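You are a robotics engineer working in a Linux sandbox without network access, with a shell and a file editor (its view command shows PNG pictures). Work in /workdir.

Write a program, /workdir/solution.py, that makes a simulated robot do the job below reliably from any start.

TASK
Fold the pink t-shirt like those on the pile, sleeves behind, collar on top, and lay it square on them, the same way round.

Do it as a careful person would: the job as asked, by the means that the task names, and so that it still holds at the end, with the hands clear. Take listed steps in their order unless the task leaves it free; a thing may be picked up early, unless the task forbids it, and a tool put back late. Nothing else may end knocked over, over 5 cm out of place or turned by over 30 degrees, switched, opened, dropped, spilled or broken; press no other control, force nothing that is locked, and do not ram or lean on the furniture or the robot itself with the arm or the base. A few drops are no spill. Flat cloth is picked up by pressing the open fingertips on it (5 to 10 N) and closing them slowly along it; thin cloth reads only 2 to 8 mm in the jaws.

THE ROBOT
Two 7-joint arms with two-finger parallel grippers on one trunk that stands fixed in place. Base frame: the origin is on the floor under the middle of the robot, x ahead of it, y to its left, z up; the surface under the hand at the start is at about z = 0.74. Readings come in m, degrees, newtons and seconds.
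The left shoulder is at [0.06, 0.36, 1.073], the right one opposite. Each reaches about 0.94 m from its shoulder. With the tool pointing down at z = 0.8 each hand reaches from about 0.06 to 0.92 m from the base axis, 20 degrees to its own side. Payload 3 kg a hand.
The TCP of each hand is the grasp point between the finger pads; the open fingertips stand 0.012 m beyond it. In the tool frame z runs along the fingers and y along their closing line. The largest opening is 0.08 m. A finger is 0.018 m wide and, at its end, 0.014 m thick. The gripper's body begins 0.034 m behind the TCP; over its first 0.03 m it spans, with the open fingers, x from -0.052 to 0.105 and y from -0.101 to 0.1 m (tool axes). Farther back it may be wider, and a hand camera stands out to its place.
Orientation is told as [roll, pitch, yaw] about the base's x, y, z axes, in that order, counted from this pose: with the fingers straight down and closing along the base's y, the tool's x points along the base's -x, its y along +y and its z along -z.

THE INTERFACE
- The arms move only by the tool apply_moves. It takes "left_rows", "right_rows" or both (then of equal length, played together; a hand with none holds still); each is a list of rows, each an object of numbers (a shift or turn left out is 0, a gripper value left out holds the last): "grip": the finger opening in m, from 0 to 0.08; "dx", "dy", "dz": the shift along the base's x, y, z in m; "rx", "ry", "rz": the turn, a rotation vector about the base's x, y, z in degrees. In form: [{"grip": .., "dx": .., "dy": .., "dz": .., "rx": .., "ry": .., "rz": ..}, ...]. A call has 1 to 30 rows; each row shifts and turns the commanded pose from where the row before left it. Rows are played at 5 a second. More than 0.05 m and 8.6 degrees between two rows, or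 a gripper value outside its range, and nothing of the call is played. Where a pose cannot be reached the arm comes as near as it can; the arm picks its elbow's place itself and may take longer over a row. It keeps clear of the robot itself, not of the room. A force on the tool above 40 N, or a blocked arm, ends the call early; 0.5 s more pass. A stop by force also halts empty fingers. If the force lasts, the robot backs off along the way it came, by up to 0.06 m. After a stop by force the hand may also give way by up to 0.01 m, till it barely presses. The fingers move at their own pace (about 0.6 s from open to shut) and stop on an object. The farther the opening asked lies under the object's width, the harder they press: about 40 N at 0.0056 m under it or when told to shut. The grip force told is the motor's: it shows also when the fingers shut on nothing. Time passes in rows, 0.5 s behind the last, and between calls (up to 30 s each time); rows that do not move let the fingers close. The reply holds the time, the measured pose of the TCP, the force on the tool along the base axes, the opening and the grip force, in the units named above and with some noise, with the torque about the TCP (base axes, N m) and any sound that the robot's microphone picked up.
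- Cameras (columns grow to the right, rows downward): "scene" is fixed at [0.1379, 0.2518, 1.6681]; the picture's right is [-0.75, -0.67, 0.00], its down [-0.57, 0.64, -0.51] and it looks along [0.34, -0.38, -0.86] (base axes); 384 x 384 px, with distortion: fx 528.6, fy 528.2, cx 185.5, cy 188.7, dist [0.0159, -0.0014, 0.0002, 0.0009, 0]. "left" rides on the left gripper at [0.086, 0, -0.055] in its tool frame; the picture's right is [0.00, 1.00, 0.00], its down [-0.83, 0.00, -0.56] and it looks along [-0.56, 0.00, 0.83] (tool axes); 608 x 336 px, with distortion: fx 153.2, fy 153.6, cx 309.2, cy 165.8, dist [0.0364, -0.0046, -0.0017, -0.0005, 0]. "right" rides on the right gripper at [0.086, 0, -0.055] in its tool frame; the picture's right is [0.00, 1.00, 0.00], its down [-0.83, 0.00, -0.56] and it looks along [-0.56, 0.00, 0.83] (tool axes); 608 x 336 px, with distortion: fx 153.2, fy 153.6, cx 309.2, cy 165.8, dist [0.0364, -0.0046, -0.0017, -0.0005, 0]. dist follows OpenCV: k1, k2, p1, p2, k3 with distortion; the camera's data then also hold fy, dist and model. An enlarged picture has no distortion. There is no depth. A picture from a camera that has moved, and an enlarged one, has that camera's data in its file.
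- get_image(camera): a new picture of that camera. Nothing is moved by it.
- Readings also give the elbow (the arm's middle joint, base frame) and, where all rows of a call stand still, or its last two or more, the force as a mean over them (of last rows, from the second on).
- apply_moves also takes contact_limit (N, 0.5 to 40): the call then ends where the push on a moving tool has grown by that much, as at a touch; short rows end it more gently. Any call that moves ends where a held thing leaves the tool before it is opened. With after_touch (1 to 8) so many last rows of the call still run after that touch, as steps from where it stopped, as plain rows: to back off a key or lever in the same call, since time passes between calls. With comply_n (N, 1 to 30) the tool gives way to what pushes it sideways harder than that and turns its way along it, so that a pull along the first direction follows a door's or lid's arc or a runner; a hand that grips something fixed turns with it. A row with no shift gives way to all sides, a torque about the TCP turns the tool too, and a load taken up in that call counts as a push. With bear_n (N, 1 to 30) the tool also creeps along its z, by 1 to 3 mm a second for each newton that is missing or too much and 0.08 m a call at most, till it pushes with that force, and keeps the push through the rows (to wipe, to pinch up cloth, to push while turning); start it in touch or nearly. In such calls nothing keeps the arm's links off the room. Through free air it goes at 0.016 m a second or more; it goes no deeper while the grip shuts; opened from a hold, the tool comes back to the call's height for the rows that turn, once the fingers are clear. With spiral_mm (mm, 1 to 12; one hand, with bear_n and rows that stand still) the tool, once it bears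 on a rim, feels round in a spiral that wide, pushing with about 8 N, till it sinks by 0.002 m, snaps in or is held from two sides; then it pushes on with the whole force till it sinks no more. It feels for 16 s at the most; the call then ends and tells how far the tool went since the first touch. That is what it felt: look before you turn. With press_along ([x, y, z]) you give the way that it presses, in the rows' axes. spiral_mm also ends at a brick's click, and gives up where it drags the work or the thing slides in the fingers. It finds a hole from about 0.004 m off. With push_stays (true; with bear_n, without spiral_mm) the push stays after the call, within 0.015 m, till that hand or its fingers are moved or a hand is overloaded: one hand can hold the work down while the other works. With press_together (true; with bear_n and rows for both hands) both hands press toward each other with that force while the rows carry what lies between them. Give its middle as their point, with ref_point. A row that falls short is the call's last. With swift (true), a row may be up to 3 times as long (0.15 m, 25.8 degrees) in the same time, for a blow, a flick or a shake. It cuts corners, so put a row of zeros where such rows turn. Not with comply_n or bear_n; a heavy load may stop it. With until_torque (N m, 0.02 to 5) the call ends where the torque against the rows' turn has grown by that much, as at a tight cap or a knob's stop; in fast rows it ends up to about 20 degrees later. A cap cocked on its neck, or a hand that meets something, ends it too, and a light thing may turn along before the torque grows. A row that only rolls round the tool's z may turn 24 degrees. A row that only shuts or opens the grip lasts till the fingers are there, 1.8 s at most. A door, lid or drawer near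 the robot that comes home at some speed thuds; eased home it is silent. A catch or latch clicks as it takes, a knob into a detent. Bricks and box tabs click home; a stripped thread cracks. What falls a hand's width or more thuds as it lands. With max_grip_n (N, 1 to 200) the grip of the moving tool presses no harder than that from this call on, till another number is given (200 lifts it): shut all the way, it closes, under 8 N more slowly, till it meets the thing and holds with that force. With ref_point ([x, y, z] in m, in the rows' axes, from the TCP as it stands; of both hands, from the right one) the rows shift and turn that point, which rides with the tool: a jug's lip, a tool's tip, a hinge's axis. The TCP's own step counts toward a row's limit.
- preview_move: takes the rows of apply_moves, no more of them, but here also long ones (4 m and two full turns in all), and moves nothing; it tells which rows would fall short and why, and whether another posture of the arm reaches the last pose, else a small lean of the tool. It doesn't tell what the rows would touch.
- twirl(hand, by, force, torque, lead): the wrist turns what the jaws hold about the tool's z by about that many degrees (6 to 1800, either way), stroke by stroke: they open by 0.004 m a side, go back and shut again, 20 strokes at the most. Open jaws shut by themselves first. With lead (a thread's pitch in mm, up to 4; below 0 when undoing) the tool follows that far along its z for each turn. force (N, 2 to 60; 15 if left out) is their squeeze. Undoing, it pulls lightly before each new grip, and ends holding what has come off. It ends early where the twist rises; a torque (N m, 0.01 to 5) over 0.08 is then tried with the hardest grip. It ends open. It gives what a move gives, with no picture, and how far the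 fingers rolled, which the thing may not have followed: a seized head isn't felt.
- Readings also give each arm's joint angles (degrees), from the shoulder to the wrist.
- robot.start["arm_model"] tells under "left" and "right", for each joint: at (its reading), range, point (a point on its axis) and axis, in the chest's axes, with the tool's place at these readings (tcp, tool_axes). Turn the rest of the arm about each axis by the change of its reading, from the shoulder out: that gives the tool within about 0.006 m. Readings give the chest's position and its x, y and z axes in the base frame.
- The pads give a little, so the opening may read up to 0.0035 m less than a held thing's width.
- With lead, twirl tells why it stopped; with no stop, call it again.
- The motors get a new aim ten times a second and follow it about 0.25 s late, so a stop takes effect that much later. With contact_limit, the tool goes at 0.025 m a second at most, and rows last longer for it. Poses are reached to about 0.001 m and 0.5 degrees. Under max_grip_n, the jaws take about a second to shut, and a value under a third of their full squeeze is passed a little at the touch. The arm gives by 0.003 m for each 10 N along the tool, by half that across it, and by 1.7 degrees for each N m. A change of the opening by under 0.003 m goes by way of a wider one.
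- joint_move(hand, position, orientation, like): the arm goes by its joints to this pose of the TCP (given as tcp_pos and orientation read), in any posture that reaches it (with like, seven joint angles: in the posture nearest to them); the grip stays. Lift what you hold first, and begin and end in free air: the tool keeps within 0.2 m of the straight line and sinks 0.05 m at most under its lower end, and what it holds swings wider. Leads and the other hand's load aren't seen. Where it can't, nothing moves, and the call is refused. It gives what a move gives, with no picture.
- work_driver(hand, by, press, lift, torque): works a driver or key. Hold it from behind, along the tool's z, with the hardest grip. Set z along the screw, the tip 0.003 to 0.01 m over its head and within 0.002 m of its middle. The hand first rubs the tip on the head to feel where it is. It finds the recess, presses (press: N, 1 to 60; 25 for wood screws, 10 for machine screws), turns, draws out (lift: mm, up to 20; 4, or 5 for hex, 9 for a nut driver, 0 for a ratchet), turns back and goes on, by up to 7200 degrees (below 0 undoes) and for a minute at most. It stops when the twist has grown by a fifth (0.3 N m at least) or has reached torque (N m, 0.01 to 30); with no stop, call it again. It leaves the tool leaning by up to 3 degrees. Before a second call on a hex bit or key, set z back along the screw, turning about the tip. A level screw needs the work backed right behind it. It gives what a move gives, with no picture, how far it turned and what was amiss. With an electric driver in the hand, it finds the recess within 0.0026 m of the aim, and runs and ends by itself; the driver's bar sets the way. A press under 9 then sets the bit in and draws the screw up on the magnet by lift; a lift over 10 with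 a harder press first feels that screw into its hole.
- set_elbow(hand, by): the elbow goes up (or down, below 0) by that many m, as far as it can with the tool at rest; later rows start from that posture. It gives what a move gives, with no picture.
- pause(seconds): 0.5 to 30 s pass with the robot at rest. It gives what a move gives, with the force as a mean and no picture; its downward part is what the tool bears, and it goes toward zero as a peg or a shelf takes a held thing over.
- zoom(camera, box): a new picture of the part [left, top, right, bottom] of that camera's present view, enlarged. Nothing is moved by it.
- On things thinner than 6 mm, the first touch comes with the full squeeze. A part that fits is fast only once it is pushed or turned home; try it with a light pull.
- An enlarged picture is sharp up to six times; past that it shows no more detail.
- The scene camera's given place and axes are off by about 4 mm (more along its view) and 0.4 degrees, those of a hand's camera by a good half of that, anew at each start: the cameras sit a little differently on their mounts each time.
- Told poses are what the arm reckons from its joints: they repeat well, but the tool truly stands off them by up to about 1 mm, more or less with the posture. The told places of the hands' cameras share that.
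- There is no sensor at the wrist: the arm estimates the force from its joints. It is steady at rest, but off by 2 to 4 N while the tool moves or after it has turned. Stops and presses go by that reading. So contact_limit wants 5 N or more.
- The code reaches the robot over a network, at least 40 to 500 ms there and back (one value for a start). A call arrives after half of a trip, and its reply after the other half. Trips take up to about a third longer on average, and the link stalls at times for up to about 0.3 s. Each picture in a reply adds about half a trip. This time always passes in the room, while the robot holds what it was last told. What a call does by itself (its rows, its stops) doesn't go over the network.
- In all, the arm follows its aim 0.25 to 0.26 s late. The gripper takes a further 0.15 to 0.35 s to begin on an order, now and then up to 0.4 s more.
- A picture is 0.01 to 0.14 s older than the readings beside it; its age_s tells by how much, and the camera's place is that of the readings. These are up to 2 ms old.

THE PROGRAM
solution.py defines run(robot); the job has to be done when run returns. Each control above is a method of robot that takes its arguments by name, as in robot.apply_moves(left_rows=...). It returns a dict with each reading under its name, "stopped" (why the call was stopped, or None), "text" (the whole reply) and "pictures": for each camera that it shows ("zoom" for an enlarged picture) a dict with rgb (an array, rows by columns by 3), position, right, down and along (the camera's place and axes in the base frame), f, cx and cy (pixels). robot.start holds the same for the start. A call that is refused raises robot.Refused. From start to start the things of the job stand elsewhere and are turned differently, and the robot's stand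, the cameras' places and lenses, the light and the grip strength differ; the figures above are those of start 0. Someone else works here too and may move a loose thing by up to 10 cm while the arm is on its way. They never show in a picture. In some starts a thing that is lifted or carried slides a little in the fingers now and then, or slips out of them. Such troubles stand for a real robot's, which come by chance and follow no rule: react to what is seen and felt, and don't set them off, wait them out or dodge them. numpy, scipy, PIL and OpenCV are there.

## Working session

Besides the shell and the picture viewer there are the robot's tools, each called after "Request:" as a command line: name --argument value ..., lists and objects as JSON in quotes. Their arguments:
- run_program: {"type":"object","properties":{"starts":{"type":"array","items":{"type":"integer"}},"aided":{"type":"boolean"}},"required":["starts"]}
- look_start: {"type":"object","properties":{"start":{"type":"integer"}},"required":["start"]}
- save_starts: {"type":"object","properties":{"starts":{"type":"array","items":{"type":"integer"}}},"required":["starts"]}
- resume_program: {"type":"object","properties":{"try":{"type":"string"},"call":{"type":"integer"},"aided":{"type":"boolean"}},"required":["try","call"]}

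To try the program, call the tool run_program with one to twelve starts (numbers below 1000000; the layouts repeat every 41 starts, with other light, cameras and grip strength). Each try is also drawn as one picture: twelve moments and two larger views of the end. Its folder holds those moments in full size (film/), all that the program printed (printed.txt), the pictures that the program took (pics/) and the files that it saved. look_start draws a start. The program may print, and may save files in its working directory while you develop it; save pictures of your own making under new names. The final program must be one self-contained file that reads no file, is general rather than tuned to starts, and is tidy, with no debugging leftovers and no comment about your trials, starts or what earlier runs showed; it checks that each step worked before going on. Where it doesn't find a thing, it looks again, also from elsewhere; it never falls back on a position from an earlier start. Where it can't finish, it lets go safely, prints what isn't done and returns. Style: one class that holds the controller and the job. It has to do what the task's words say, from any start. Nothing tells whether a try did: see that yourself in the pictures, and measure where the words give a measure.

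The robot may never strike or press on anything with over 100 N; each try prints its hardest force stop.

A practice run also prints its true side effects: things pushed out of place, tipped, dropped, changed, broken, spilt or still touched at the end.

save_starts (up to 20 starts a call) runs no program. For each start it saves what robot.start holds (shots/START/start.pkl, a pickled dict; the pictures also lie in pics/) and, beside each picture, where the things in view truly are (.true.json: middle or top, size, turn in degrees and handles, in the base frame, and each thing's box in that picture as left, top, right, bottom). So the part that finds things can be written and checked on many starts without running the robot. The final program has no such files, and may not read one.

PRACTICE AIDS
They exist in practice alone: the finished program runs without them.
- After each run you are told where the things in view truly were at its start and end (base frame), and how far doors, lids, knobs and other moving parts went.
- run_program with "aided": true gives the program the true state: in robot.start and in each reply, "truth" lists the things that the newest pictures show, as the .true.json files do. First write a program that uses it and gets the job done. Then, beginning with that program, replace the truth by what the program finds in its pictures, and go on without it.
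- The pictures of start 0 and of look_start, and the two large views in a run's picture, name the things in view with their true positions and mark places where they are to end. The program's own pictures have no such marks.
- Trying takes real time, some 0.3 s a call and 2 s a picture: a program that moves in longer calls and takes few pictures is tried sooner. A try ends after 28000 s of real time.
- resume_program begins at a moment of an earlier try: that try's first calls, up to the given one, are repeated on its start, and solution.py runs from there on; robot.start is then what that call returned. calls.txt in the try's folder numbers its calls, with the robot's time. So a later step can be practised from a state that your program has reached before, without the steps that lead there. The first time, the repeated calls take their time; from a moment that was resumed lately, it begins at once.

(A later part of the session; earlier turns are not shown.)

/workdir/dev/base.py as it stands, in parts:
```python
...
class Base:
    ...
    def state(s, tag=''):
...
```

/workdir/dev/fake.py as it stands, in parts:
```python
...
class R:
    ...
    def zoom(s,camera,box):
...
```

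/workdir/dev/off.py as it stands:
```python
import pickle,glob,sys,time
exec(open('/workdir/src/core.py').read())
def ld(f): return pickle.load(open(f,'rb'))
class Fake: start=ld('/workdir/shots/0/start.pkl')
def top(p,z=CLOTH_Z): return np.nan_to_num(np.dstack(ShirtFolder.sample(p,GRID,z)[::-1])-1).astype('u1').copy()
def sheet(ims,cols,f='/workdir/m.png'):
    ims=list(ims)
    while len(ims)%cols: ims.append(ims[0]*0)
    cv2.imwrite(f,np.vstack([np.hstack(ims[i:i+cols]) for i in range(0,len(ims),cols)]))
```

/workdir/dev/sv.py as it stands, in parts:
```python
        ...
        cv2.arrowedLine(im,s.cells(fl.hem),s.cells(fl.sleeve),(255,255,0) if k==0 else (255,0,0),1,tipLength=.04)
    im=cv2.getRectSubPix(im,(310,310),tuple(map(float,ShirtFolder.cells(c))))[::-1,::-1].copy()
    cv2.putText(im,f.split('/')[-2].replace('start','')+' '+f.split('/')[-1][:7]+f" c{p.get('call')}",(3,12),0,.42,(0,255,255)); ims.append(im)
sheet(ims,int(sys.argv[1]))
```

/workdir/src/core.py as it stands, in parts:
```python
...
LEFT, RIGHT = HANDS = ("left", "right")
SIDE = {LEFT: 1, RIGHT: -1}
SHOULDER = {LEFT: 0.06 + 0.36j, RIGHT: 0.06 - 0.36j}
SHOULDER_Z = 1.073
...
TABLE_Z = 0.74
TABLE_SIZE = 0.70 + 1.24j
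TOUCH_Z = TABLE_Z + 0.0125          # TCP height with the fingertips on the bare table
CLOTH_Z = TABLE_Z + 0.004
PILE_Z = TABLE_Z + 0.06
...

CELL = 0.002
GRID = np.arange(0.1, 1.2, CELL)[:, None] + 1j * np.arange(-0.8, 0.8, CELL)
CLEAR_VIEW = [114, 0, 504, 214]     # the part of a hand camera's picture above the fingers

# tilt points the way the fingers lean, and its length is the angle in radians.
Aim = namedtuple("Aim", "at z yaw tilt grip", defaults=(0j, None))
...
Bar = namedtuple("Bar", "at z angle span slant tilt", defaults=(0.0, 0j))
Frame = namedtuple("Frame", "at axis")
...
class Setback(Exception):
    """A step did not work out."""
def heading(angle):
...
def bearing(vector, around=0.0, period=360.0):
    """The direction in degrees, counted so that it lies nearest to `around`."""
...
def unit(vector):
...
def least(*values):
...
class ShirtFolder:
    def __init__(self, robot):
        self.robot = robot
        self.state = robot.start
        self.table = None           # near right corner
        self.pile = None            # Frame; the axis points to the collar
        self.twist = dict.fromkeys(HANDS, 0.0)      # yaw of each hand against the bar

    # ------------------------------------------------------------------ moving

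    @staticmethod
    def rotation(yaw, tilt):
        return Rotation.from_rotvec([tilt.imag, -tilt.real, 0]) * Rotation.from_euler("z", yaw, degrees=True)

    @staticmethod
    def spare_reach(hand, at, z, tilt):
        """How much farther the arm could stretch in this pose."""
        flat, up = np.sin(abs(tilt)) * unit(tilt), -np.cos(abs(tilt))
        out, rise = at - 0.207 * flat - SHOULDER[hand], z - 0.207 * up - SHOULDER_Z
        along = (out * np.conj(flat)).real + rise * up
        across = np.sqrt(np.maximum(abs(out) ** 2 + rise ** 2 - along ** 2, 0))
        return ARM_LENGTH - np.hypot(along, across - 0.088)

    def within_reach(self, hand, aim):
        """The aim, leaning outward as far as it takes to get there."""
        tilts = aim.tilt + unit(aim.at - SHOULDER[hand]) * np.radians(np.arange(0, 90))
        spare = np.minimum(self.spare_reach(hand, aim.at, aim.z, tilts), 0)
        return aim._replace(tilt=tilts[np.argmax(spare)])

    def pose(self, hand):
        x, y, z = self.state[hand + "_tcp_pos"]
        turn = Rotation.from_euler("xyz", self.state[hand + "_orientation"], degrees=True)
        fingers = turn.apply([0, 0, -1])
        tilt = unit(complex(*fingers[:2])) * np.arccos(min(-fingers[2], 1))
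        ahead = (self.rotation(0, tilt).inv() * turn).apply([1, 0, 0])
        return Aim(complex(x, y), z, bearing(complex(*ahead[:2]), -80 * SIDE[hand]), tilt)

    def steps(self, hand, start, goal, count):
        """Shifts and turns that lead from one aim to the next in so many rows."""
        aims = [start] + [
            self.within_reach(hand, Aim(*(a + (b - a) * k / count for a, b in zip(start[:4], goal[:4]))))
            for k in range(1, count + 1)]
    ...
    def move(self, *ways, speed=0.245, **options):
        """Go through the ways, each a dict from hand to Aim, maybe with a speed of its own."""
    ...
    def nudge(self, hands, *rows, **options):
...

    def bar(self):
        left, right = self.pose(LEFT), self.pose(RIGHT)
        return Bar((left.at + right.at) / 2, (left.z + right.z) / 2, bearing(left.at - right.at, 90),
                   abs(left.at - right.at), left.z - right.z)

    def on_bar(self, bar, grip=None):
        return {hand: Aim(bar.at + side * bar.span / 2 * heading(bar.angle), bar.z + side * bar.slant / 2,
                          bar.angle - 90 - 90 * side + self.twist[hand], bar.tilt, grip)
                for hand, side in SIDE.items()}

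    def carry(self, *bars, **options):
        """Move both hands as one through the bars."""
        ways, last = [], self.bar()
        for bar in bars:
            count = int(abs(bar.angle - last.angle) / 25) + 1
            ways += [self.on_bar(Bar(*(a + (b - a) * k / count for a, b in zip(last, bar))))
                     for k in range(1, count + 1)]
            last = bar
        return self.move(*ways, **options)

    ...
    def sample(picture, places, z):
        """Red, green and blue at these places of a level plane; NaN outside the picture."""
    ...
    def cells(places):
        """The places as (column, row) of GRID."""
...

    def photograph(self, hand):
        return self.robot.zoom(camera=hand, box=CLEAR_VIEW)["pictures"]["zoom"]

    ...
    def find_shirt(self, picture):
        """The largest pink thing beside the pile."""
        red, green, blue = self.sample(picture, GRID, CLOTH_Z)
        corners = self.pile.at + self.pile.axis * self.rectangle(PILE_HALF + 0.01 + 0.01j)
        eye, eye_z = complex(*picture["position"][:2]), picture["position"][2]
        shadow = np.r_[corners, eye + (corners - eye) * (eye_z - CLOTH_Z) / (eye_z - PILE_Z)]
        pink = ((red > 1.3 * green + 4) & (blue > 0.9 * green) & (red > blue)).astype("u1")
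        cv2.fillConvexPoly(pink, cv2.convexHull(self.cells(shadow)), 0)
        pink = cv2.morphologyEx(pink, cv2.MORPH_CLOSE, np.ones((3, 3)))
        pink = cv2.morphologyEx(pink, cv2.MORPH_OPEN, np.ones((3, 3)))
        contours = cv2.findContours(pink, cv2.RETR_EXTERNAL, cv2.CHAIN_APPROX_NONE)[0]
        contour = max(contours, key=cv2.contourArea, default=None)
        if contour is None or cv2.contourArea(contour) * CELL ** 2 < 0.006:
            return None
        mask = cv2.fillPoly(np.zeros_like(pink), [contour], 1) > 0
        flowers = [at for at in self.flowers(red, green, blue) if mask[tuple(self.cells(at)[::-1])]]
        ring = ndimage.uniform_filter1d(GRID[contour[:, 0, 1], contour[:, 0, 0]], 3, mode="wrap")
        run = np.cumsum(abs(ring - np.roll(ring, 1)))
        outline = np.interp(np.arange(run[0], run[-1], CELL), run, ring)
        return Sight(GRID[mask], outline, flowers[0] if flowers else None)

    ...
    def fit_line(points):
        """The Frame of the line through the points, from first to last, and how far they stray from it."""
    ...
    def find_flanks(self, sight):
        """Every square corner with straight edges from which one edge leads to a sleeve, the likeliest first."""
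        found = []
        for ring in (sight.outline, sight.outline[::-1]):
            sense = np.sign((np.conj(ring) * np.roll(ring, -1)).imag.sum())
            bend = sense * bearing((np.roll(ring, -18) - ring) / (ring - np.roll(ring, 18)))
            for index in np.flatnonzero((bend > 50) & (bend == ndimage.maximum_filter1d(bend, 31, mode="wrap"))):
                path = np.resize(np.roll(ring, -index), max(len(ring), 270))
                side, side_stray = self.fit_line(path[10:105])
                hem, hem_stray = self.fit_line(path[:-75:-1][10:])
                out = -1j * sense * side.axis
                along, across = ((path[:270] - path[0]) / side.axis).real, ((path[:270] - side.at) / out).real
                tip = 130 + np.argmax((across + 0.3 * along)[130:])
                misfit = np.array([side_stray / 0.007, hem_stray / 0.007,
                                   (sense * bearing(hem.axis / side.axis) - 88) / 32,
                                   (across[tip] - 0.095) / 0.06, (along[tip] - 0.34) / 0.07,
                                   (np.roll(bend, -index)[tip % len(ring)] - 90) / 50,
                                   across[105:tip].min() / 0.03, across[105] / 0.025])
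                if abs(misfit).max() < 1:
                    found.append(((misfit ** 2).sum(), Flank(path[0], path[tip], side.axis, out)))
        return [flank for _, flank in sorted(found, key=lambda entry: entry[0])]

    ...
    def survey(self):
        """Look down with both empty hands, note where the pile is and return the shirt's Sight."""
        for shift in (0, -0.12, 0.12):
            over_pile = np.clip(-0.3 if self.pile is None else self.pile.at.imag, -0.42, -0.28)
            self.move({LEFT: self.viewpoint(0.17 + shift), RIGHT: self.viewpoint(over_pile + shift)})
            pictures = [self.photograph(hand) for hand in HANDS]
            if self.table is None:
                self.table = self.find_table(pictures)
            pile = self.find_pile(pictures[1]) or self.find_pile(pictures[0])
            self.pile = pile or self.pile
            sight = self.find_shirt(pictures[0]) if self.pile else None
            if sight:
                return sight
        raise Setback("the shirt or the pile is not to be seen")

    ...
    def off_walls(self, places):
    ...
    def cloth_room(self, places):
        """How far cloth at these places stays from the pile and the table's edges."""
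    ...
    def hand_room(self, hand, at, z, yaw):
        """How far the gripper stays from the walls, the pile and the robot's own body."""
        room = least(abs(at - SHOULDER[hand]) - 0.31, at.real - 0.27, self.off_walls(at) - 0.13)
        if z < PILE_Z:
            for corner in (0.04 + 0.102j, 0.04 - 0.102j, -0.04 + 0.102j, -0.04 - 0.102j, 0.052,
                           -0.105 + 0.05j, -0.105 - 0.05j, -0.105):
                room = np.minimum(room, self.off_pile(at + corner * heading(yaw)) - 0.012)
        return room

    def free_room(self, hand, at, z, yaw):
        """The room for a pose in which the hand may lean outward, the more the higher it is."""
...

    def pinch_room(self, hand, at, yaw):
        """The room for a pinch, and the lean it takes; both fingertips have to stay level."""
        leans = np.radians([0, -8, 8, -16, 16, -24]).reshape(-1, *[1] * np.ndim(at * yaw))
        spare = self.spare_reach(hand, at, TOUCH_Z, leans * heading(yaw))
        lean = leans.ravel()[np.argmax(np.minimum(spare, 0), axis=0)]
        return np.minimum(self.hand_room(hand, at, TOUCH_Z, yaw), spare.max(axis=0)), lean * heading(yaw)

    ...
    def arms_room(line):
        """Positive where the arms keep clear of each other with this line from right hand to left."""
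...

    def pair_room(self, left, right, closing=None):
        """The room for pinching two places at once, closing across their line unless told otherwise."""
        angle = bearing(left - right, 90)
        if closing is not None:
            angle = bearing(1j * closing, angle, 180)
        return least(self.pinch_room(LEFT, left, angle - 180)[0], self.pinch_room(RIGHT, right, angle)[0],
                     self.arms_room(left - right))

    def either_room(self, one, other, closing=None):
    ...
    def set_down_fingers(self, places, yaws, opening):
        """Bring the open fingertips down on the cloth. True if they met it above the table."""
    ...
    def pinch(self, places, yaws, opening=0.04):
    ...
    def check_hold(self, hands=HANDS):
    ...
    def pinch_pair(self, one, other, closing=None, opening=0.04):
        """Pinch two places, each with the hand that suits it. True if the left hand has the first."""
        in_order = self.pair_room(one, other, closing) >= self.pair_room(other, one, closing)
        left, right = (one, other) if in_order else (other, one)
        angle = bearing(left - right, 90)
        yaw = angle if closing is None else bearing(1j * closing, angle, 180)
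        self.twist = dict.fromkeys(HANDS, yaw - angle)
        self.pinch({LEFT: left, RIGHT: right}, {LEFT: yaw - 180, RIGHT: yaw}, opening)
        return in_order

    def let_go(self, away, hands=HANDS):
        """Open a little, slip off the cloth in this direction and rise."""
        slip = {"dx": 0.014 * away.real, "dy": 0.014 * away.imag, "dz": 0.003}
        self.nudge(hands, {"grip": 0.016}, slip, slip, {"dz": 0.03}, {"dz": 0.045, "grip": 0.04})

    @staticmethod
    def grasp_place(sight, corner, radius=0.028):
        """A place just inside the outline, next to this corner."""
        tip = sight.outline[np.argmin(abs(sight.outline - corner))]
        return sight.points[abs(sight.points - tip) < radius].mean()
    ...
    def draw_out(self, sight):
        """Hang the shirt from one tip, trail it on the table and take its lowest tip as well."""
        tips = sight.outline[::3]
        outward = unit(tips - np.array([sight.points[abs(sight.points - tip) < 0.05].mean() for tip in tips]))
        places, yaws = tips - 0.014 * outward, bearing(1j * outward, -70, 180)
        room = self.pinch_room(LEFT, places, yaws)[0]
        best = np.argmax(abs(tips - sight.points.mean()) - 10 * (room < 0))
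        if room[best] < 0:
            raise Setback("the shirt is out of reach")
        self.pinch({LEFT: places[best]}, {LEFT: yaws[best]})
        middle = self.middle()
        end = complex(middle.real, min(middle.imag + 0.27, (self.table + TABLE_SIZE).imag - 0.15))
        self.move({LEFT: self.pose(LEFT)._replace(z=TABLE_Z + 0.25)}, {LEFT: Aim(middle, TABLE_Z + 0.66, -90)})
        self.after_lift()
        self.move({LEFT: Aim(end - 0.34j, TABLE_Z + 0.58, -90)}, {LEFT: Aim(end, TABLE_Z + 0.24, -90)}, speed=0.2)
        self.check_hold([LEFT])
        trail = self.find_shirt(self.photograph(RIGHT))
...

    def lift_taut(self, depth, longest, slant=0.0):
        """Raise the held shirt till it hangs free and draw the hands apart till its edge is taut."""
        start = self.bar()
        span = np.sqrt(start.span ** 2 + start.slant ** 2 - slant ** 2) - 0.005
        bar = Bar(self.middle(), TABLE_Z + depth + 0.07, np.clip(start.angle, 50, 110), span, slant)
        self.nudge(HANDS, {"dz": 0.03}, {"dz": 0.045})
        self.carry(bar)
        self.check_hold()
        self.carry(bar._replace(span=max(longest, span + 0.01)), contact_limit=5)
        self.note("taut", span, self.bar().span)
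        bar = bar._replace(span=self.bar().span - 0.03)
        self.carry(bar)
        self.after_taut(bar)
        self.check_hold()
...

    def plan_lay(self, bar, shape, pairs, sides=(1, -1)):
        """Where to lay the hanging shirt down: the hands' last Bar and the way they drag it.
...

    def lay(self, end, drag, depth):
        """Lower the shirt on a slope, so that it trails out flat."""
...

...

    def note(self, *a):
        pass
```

View /workdir/m.png

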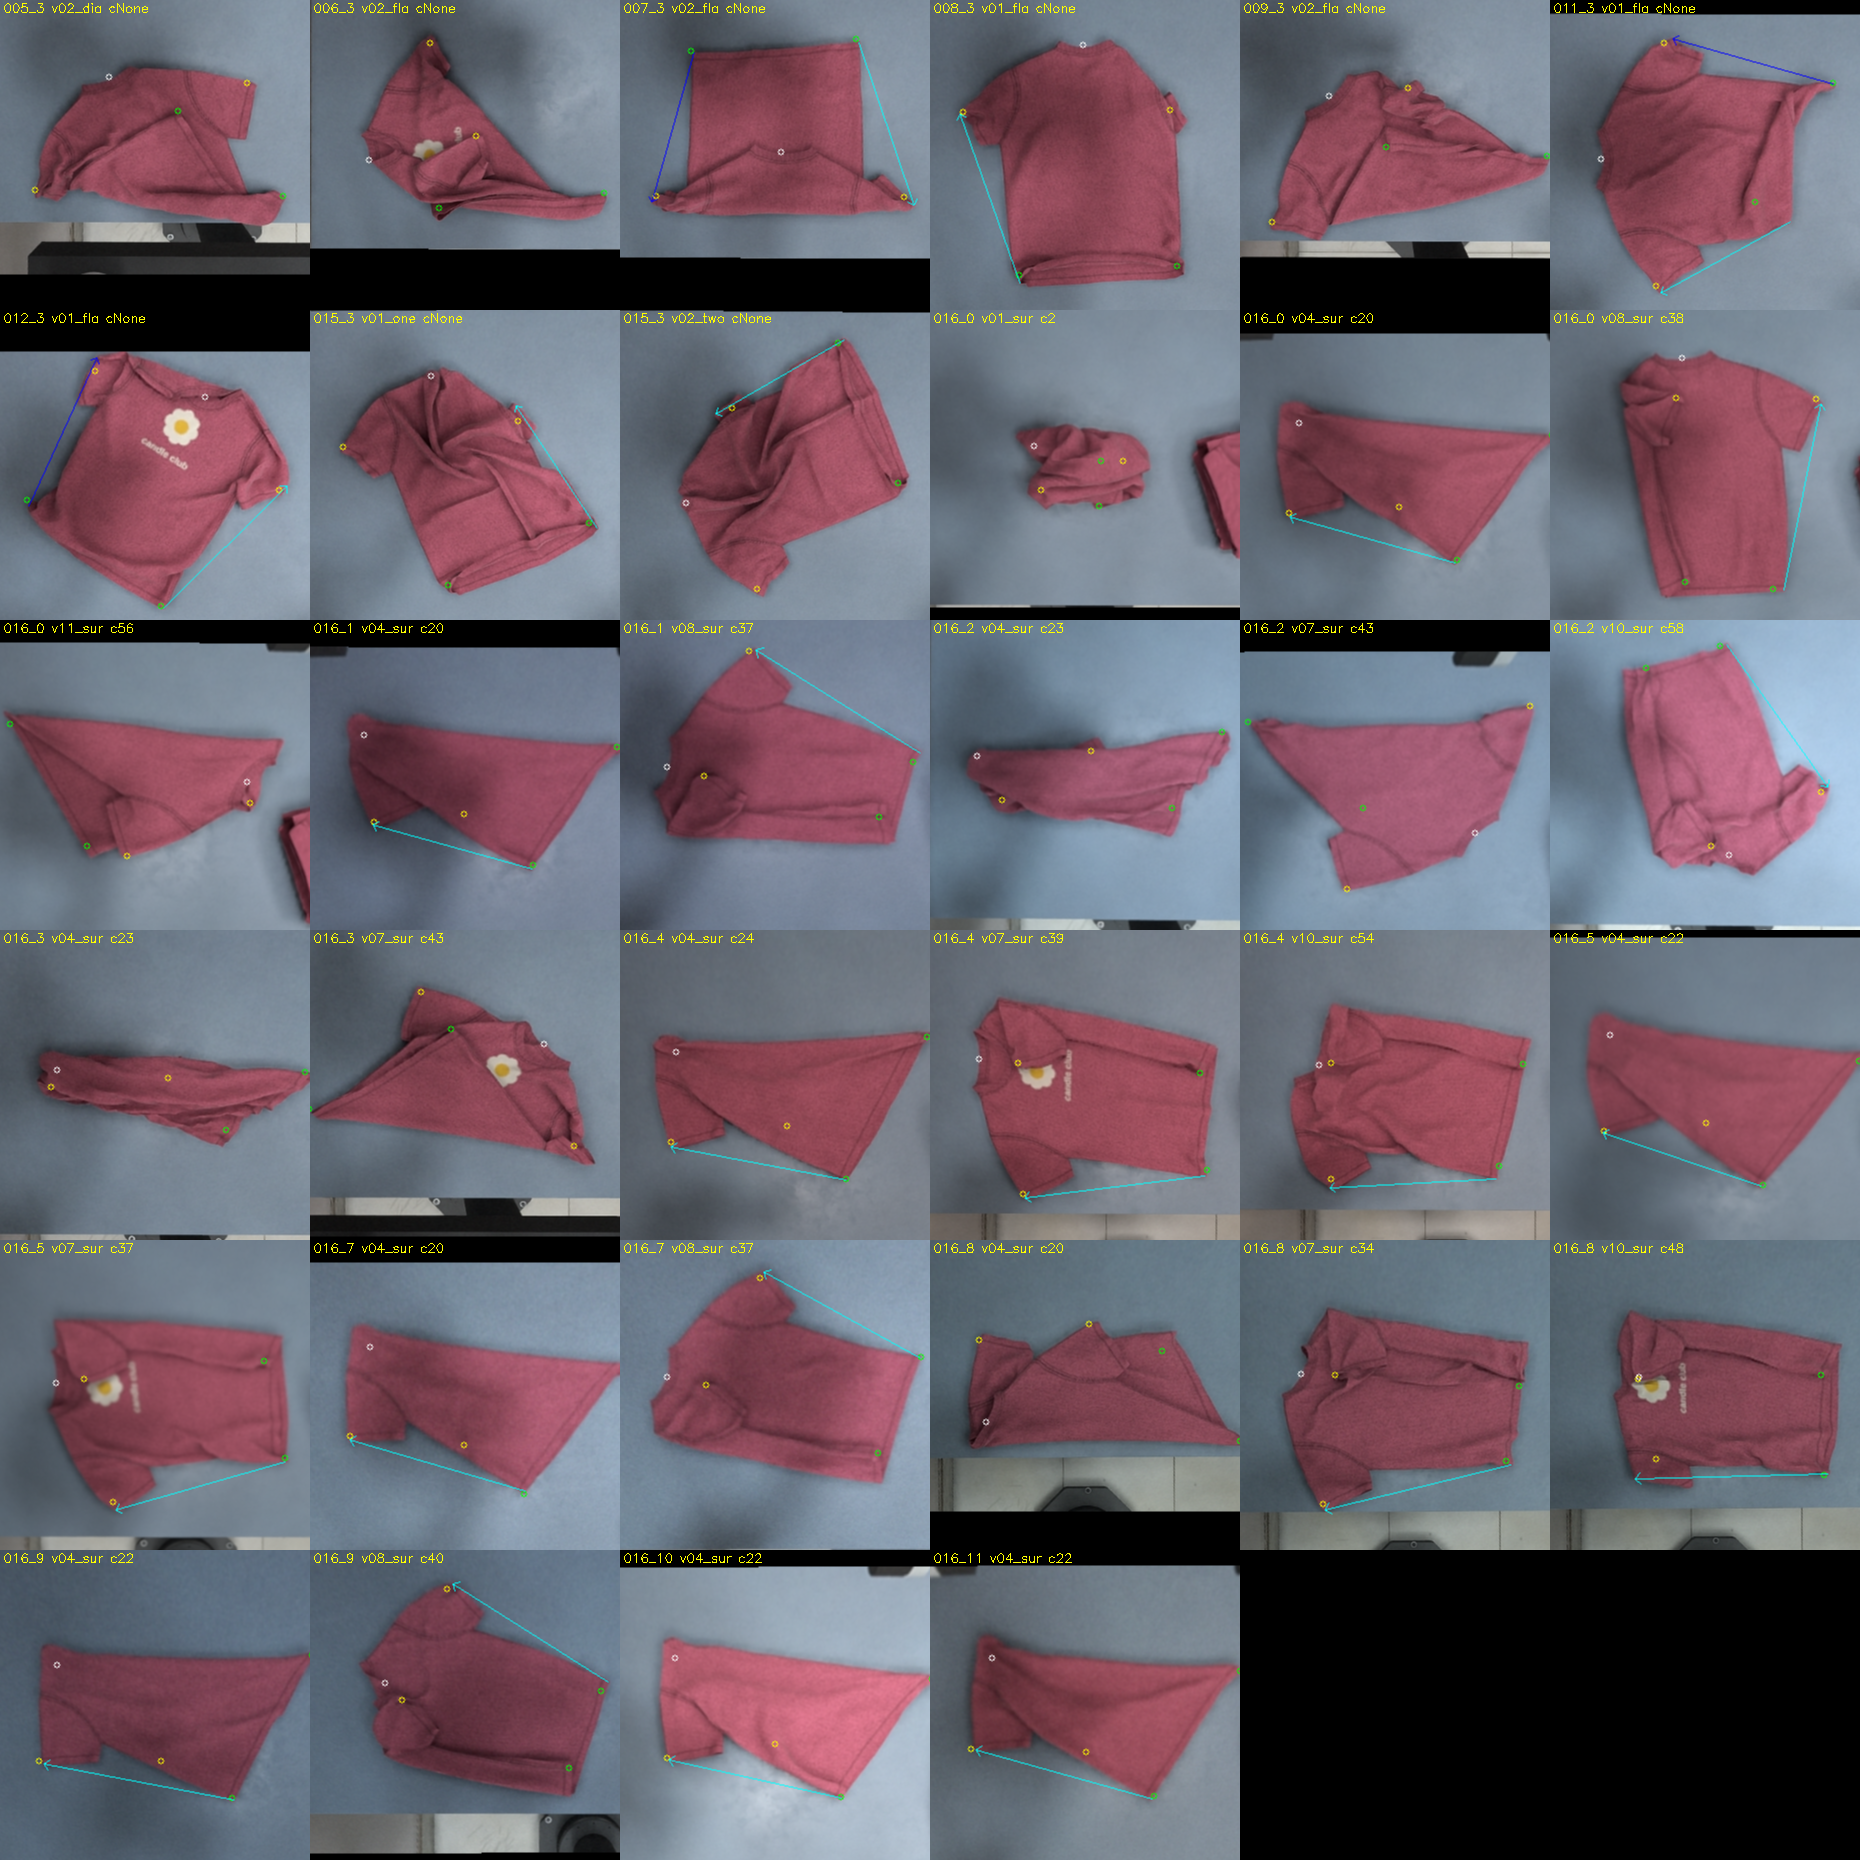

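```bash
cd /workdir; python3 - <<'E'
s=open('src/core.py').read()
def rep(a,b):
    global s
    assert s.count(a)==1,a
    s=s.replace(a,b)
def between(a,b,new):
    global s
    i=s.index(a); j=s.index(b,i); s=s[:i]+new+s[j:]
between("    def within_reach","    def pose",'''    @staticmethod
    def wrist_bend(distance, z, lean):
        """The wrist's angle in degrees (0 is straight) for a TCP this far out; -90 if the elbow would jam."""
        wrist = distance + 1j * (z - SHOULDER_Z) + (0.207j - 0.088) * np.exp(1j * lean)
        forearm = np.arccos(np.minimum((abs(wrist) ** 2 + 0.0476) / (0.7856 * abs(wrist)), 1))
        return np.where(abs(wrist) > 0.23, np.degrees(np.angle(wrist) - forearm - lean) + 78, -90)

    def within_reach(self, hand, aim):
        """The aim with its lean changed just enough to get there with the wrist still bent."""
        out = aim.at - SHOULDER[hand]
        changes = np.radians(np.arange(-90, 90, 0.5))
        tilts = aim.tilt + unit(out) * changes
        bend = self.wrist_bend(abs(out), aim.z, (tilts / unit(out)).real)
        fault = np.maximum(-bend, 0) + 1000 * np.maximum(-self.spare_reach(hand, aim.at, aim.z, tilts), 0)
        return aim._replace(tilt=tilts[np.argmin(fault + abs(changes))])

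    def leaning(self, hand, at, z, yaw, tilt):
        """An Aim with as much of this tilt as the arm takes with its elbow upright and its wrist at ease."""
        out = at - SHOULDER[hand]
        leans = (tilt / unit(out)).real - np.radians(np.arange(60))
        at_ease = self.wrist_bend(abs(out), z, leans) > 10
        return Aim(at, z, yaw, leans[np.argmax(at_ease)] * unit(out))

''')
between("    def on_bar","    def carry",'''    def on_bar(self, bar):
        return {hand: self.leaning(hand, bar.at + side * bar.span / 2 * heading(bar.angle),
                                   bar.z + side * bar.slant / 2, bar.angle - 90 - 90 * side + self.twist, bar.tilt)
                for hand, side in SIDE.items()}

''')
rep("self.twist = dict.fromkeys(HANDS, 0.0)      # yaw of each hand against the bar","self.twist = 0.0            # yaw of the hands against the line between them")
rep("self.twist = dict.fromkeys(HANDS, yaw - angle)","self.twist = yaw - angle")
rep("self.twist = dict.fromkeys(HANDS, 0.0)","self.twist = 0.0")
rep('''    def photograph(self, hand):
        return self.robot.zoom(camera=hand, box=CLEAR_VIEW)''','''    def photograph(self, hand, box=CLEAR_VIEW):
        return self.robot.zoom(camera=hand, box=list(box))''')
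rep("CLEAR_VIEW = [114, 0, 504, 214]     # the part of a hand camera's picture above the fingers\n",
"CLEAR_VIEW = (114, 0, 504, 214)     # the part of a hand camera's picture above the fingers\nWHOLE_VIEW = (0, 0, 608, 336)\n")
rep('''
CELL = 0.002''','''FOLDED_WIDTH, FOLDED_LENGTH = 0.208, 0.238
# Half of the shirt's top edge, from the collar's middle outward: up the shirt + i across it.
NECKLINE = np.array([0, 0.002 + 0.025j, 0.012 + 0.055j, 0.066j, -0.02 + 0.11j])

CELL = 0.002''')
rep('''room = least(abs(at - SHOULDER[hand]) - 0.31, at.real - 0.27, self.off_walls(at) - 0.13)''',
'''room = least(abs(at - SHOULDER[hand]) - 0.345, at.real - 0.27, self.off_walls(at + 0.04j) - 0.13)''')
rep('''    @staticmethod
    def rectangle''','''    @staticmethod
    def find_collar(sight):
        """The Frame of the stretch of outline most like the collar between its shoulders, and its misfit."""
        edge = np.r_[NECKLINE[:0:-1].conj(), NECKLINE]
        run = np.r_[0, np.cumsum(abs(np.diff(edge)))]
        model = np.interp(np.linspace(0, run[-1], round(run[-1] / CELL)), run, edge)
        ring = sight.outline
        stretches = ring[(np.arange(len(ring))[:, None] + np.arange(len(model))) % len(ring)]
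        middles, centred = stretches.mean(axis=1, keepdims=True), model - model.mean()
        axes = unit((stretches - middles) @ centred.conj())[:, None]
        errors = ((stretches - middles) / axes - centred)
        misfit = np.sqrt((abs(errors) ** 2).mean(axis=1) + 4 * (abs(errors[:, 8:] - errors[:, :-8]) ** 2).mean(axis=1))
        best = np.argmin(misfit)
        return Frame(middles[best, 0] - model.mean() * axes[best, 0], axes[best, 0]), misfit[best]

    @staticmethod
    def rectangle''')
rep('''        run = np.cumsum(abs(ring - np.roll(ring, 1)))
''','''        if (np.conj(ring) * np.roll(ring, -1)).imag.sum() < 0:
            ring = ring[::-1]
        run = np.cumsum(abs(ring - np.roll(ring, 1)))
''')
rep('''        for ring in (sight.outline, sight.outline[::-1]):
            sense = np.sign((np.conj(ring) * np.roll(ring, -1)).imag.sum())
''','''        for sense in (1, -1):
            ring = sight.outline[::sense]
''')
rep('''            pictures = [self.photograph(hand) for hand in HANDS]
''','''            self.unwind()
            pictures = [self.photograph(hand) for hand in HANDS]
''')
rep('''    def bar(self):''','''    def unwind(self):
        """Bring an arm whose elbow or wrist has wandered off back to its upright posture."""
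        for hand in HANDS:
            joints = self.state[hand + "_joint angles"]
            if abs(joints[2]) > 32 or abs(joints[4]) > 70:
                aim = self.pose(hand)
                swing = -bearing(aim.at - SHOULDER[hand])
                self.state = self.robot.joint_move(
                    hand=hand, position=self.state[hand + "_tcp_pos"], orientation=self.state[hand + "_orientation"],
                    like=[swing, 10, 0, 90, 0, 90, aim.yaw + swing])

    def bar(self):''')
rep("(self.table + TABLE_SIZE).imag - 0.15))","(self.table + TABLE_SIZE).imag - 0.175))")
rep('''        bar = Bar(self.middle(), TABLE_Z + depth + 0.07, np.clip(start.angle, 50, 110), span, slant)
''','''        at = self.middle() + 1j * min(self.off_walls(self.middle() + 0.5j * longest) - 0.175, 0)
        bar = Bar(at, TABLE_Z + depth + 0.08, np.clip(start.angle, 50, 110), span, slant)
''')
between("    def lay(self","    def note",'''    def lay(self, end, drag, start, stop=0.0):
        """Lower the shirt on a slope so that it trails out flat; start and stop count back from the end."""
        ways = sorted({start, stop} | {back for back in (0.1, 0.04) if stop < back < start}, reverse=True)
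        self.carry(*(end._replace(at=end.at - back * drag,
                                  z=end.z + np.interp(back, [0, 0.04, 0.1, 0.4, 1], [0, 0.015, 0.07, 0.4, 1]),
                                  tilt=-drag * np.radians(np.interp(back, [0.04, 0.1, 0.4], [25, 15, 0])))
                     for back in ways), speed=0.2)
        self.check_hold()

    def turn_over(self, hinges, radii, outward, start_angles, rest):
        """Swing the held edge over the hinge line, bring it down `rest` above the table and let go."""
        ways = []
        for share in np.linspace(0, 1, 8)[1:]:
            way = {}
            for hand in HANDS:
                angle = np.radians(start_angles[hand] + (180 - start_angles[hand]) * share)
                way[hand] = self.leaning(hand, hinges[hand] + outward * radii[hand] * np.cos(angle),
                                         TOUCH_Z + rest * angle / np.pi + 0.78 * radii[hand] * np.sin(angle),
                                         self.pose(hand).yaw, outward * np.radians(25) * max(2 * share - 1, 0))
            ways.append(way)
        self.move(*ways, speed=0.16)
        self.check_hold()
        self.let_go(-outward)

    def open_out(self, sight):
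        """Take the shirt by two far ends and lay it down, which leaves it doubled over at most once."""
        self.draw_out(sight)
        bar = self.lift_taut(0.37, 0.58)
        shape = np.array([-bar.span / 2, bar.span / 2, 0.25 + 0.25j, -0.1 + 0.33j, 0.1 + 0.33j, -0.25 + 0.2j])
        end, drag = self.plan_lay(bar, shape, [(0.26 + 0.22j, -0.1 + 0.27j)], [-1])
        self.lay(end, drag, 0.37)
        self.let_go(drag)

    def lay_by_side(self, sight, flank):
        """Hang the shirt from a hem corner and the sleeve above it, lay it face down and fold that side in."""
        hem, sleeve = self.grasp_place(sight, flank.hem), self.grasp_place(sight, flank.sleeve)
        collar = -1 if self.pinch_pair(hem, sleeve) else 1
        upper, lower = HANDS[::collar]
        # Dragging the held edge away from the body keeps the upper face up; the other way turns it over.
        side = np.sign((flank.out / (collar * (sleeve - hem))).imag) * (1 if sight.flower is None else -1)
        bar = self.lift_taut(0.46, self.hs[0], collar * self.hs[1], False)
        shape = np.array([-0.18, 0.29, 0.31, 0.17, -0.18]) * collar + 1j * np.array([0.05, 0.05, 0.21, 0.41, 0.33])
        pairs = [(shape[3] - 0.02j, shape[4] - 0.015j), (shape[0], shape[0] + 0.2j)]
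        for attempt in range(2):
            end, drag = self.plan_lay(bar, shape, pairs, [side])
            self.lay(end, drag, 0.43, 0.07)
            flowers = self.flowers(*self.sample(self.photograph(upper, WHOLE_VIEW), GRID, CLOTH_Z))
            if attempt or not any(abs(at - self.pose(upper).at + 0.09 * drag) < 0.1 for at in flowers):
                break
            self.note("face up")
            side = -side
            self.carry(end._replace(at=end.at - 0.2 * drag, z=bar.z - 0.2), bar)
        self.lay(end, drag, 0.04)
        hinges = {hand: self.pose(hand).at - 0.05 * drag for hand in HANDS}
        self.turn_over(hinges, {upper: 0.125, lower: 0.048}, drag, {upper: 65, lower: 20}, 0.015)

    # ------------------------------------------------------------------ folding

    def make_room(self, sight, presses, need):
        """Slide the shirt under both hands if need(move) finds no room where it lies. True if it was slid."""
        if need(lambda place: place) > 0:
            return False
        middle = sight.points.mean()
        steps = np.arange(-0.2, 0.201, 0.02)
        x, y, turn = (part.ravel() for part in np.meshgrid(steps, steps, np.arange(-90, 91, 7.5)))
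        shift = x + 1j * y

        def moved(place, share=1.0, pick=slice(None)):
            return middle + share * shift[pick] + (place - middle) * heading(share * turn[pick])

        rim = cv2.approxPolyDP(cv2.convexHull(self.cells(sight.outline)), 4, True)[:, 0]
        rim = GRID[rim[:, 1], rim[:, 0]]
        cloth = least(*(self.cloth_room(moved(place)) for place in rim),
                      *(self.cloth_room(moved(place, 0.5)) + 0.02 for place in rim))
        gain = 3 * np.minimum(need(moved), 0.025) + 2 * np.minimum(cloth, 0.01) - 0.1 * abs(shift) - 3e-4 * abs(turn)
        plans = []
        for left, right in [order for pair in presses for order in (pair, pair[::-1])]:
            hands = least(*(self.pair_room(moved(left, share), moved(right, share), upright=True)
                            for share in (0, 0.5, 1)))
            pick = np.argmax(gain - 10 * (hands < 0))
            if hands[pick] >= 0:
                plans.append((gain[pick], pick, {LEFT: left, RIGHT: right}))
        if not plans:
            raise Setback("the shirt lies where the hands cannot slide it")
        _, pick, places = max(plans, key=lambda plan: plan[0])
        self.note("slide", shift[pick], turn[pick], need(moved)[pick], cloth[pick])
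        angle = bearing(places[LEFT] - places[RIGHT], 90)
        self.set_down_fingers(places, {LEFT: angle - 180, RIGHT: angle}, 0.08)
        self.nudge(HANDS, {}, {}, {}, bear_n=5)
        down = {hand: self.pose(hand) for hand in HANDS}
        self.move(*({hand: aim._replace(at=moved(aim.at, share, pick), yaw=aim.yaw + share * turn[pick])
                     for hand, aim in down.items()} for share in (0.25, 0.5, 0.75, 1)), speed=0.12, bear_n=5)
        self.nudge(HANDS, {"dz": 0.03}, {"dz": 0.045})
        return True

    def measure_half_done(self, sight, flank):
        """For a shirt with one side folded in: the Frame of that fold at the hem, and its measures."""
        along, across = ((sight.outline - flank.hem) / flank.up).real, ((sight.outline - flank.hem) / flank.out).real
        edge = (across < -0.15) & (along > 0.05) & (along < 0.38)
        if edge.sum() < 100:
            return None
        line, stray = self.fit_line(sight.outline[edge][np.argsort(along[edge])])
        out = flank.out * line.axis / flank.up
        collar, misfit = self.find_collar(sight)
        length = ((collar.at - flank.hem) / line.axis).real
        width = [((place - line.at) / out).real for place in (flank.hem, flank.hem + 0.2 * flank.up, flank.sleeve, collar.at)]
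        self.note("half done", stray, misfit, length, np.array(width), float(bearing(collar.axis / line.axis)))
        return line, out, width[3]

    def fold_second_side(self, sight, flank, line, out, width):
        """Fold the free side in so that a strip of this width is left. False if it had to be slid first."""
        places = [self.grasp_place(sight, corner) for corner in (flank.hem, flank.sleeve)]
        radii = [((place - line.at) / out).real - width + 0.003 for place in places]
        ends = [place - 2 * radius * out for place, radius in zip(places, radii)]

        def need(moved):
            closing = moved(out) - moved(0j)
            return np.minimum(self.either_room(*map(moved, places), closing),
                              self.either_room(*map(moved, ends), closing) + 0.02)

        spine = line.at + 0.09 * out
        if self.make_room(sight, [(spine + a * line.axis, spine + b * line.axis)
                                  for a, b in ((-0.14, 0.15), (-0.14, 0.05), (-0.04, 0.15))], need):
            return False
        order = 1 if self.pinch_pair(*places, out) else -1
        radii = dict(zip(HANDS, radii[::order]))
        hinges = {hand: self.pose(hand).at - radii[hand] * out for hand in HANDS}
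        self.turn_over(hinges, radii, out, dict.fromkeys(HANDS, 0), 0.015)
        return True

    def fit_box(self, sight, axis):
        """Frame and size of the rectangle round a folded shirt whose sides run roughly along the axis."""
        local = (sight.outline - sight.points.mean()) / axis
        beside = abs(local.real) < np.ptp(local.real) / 2 - 0.045
        sides = [local[beside & (sign * local.imag > 0)] for sign in (1, -1)]
        axis *= unit(sum(self.fit_line(side[np.argsort(side.real)])[0].axis for side in sides))
        local = sight.outline / axis
        low, high = (complex(*np.percentile([local.real, local.imag], share, axis=1)) for share in (2, 98))
        return Frame((low + high) / 2 * axis, axis), high - low

    def fold_across(self, sight, strip, size):
        """Fold the strip's hem up to its collar. False if it had to be slid first."""
        hem = strip.at - (size.real / 2 - 0.016) * strip.axis
        local = (sight.points - hem) / strip.axis
        near_hem = local[local.real < 0.03]
        places = []
        for across in (near_hem.imag.max() - 0.014, near_hem.imag.min() + 0.014):
            lowest = local.real[abs(local.imag - across) < 0.005].min()
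            places.append(hem + complex(lowest + 0.016, across) * strip.axis)
        hinge = strip.at + (size.real / 2 - FOLDED_LENGTH + 0.004) * strip.axis
        radii = [((hinge - place) / strip.axis).real - 0.006 for place in places]
        ends = [place + 2 * radius * strip.axis for place, radius in zip(places, radii)]

        def need(moved):
            rooms = []
            for left, right in ((0, 1), (1, 0)):
                rooms.append(least(self.pair_room(moved(places[left]), moved(places[right])),
                                   *(self.free_room(hand, moved(ends[k] + 0.02 * strip.axis), TABLE_Z + 0.035,
                                                    bearing(moved(places[1 - k]) - moved(places[k])))
                                     for hand, k in ((LEFT, left), (RIGHT, right)))))
            return np.maximum(*rooms)

        if self.make_room(sight, [(strip.at + a * strip.axis, strip.at + b * strip.axis)
                                  for a, b in ((-0.15, 0.15), (-0.15, 0.05), (-0.05, 0.15))], need):
            return False
        order = 1 if self.pinch_pair(*places, opening=0.046) else -1
        radii = dict(zip(HANDS, radii[::order]))
        hinges = {hand: self.pose(hand).at + radii[hand] * strip.axis for hand in HANDS}
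        self.turn_over(hinges, radii, -strip.axis, dict.fromkeys(HANDS, 0), 0.02)
        return True

    # ------------------------------------------------------------------ stacking

    def stack(self, packet, size):
        """Pick the face-down packet up by its fold and lay it over onto the pile, collar first."""
        hand = RIGHT
        place = packet.at - (size.real / 2 - 0.014) * packet.axis
        goal = self.pile.at - (size.real / 2 - 0.014) * self.pile.axis
        turn = bearing(-self.pile.axis / packet.axis)
        yaws = bearing(self.pile.axis) + np.array([90, -90])
        yaw = yaws[np.argmin(abs(yaws - turn / 2 + 45 * SIDE[hand]))]
        self.pinch({hand: place}, {hand: yaw - turn}, 0.05)
        top = PILE_Z + size.real + 0.04
        self.move({hand: Aim(packet.at, TABLE_Z + 0.8 * size.real, yaw - turn)},
                  {hand: Aim(packet.at, top, yaw - turn)}, speed=0.15)
        self.check_hold([hand])
        self.move({hand: Aim(goal + (size.real + 0.035) * self.pile.axis, top, yaw)}, speed=0.15)
        self.check_hold([hand])
        self.hanging()
        slope = [(size.real + 0.035, size.real - 0.01, 0), (size.real - 0.01, size.real - 0.025, 0),
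                 (0.08, 0.075, 15), (0.03, 0.038, 25), (0, 0.026, 25)]
        self.move(*({hand: self.leaning(hand, goal + back * self.pile.axis, PILE_Z + height, yaw,
                                        np.radians(lean) * self.pile.axis)} for back, height, lean in slope), speed=0.1)
        self.let_go(-self.pile.axis, [hand])

''')
between("    def lift_taut","        start = self.bar()",'''    def lift_taut(self, depth, longest, slant=0.0, feel=True):
        """Raise the held shirt till it hangs free and draw the hands apart till its edge is taut."""
''')
rep('''        self.carry(bar)
        self.check_hold()
        self.carry(bar._replace(span=max(longest, span + 0.01)), contact_limit=5)
        self.note("taut", span, self.bar().span)
        bar = bar._replace(span=self.bar().span - 0.03)
        self.carry(bar)
''','''        if feel:
            self.carry(bar)
            self.check_hold()
            self.carry(bar._replace(span=max(longest, span + 0.01)), contact_limit=5)
            self.note("taut", span, self.bar().span)
            longest = self.bar().span - 0.03
        bar = bar._replace(span=longest)
        self.carry(bar)
''')
between("    def pinch_room","    @staticmethod\n    def arms_room",'''    def pinch_room(self, hand, at, yaw, upright=False):
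        """The room for a pinch, and the lean it takes; both fingertips have to stay level."""
        leans = np.radians([0] if upright else [0, -8, 8, -16, 16, -24]).reshape(-1, *[1] * np.ndim(at * yaw))
        spare = self.spare_reach(hand, at, TOUCH_Z, leans * heading(yaw))
        lean = leans.ravel()[np.argmax(np.minimum(spare, 0), axis=0)]
        return np.minimum(self.hand_room(hand, at, TOUCH_Z, yaw), spare.max(axis=0)), lean * heading(yaw)

''')
rep("def pair_room(self, left, right, closing=None):","def pair_room(self, left, right, closing=None, upright=False):")
rep('''least(self.pinch_room(LEFT, left, angle - 180)[0], self.pinch_room(RIGHT, right, angle)[0],
                     self.arms_room(left - right))''','''least(self.pinch_room(LEFT, left, angle - 180, upright)[0],
                     self.pinch_room(RIGHT, right, angle, upright)[0], self.arms_room(left - right))''')
between("    def let_go","    @staticmethod\n    def grasp_place",'''    def let_go(self, away, hands=HANDS):
        """Open a little, slip off the cloth in this direction and rise."""
        self.nudge(hands, {"grip": 0.016})
        now = {hand: self.pose(hand) for hand in hands}
        self.move({hand: aim._replace(at=aim.at + 0.026 * away, z=aim.z + 0.007) for hand, aim in now.items()}
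                  | {"speed": 0.08},
                  {hand: Aim(aim.at + 0.026 * away, aim.z + 0.09, aim.yaw, aim.tilt, 0.03) for hand, aim in now.items()})

''')
open('src/core.py','w').write(s)
s=open('dev/sv.py').read()
s=s.replace("    im=cv2.getRectSubPix","""    co,mf=s.find_collar(si); cv2.polylines(im,[s.cells(co.at+co.axis*np.r_[NECKLINE[::-1].conj(),NECKLINE])],False,(0,255,0))
    im=cv2.getRectSubPix""").replace('''f" c{p.get('call')}"''','''f" c{p.get('call')} m{mf*1000:.1f}"''')
open('dev/sv.py','w').write(s)
E
sed -i "s/\[0:3:2\]/[0:5:2]+t[h+'_joint angles'][5:6]/" src/dev.py
python3 dev/sv.py 6 $(ls runs/016*/v*survey_l.pkl | grep -v v01) runs/00[569]_start3/v02*pkl runs/{008,011}_start3/v01*pkl runs/016_start0/v01*pkl
```

```text
(no output)
```

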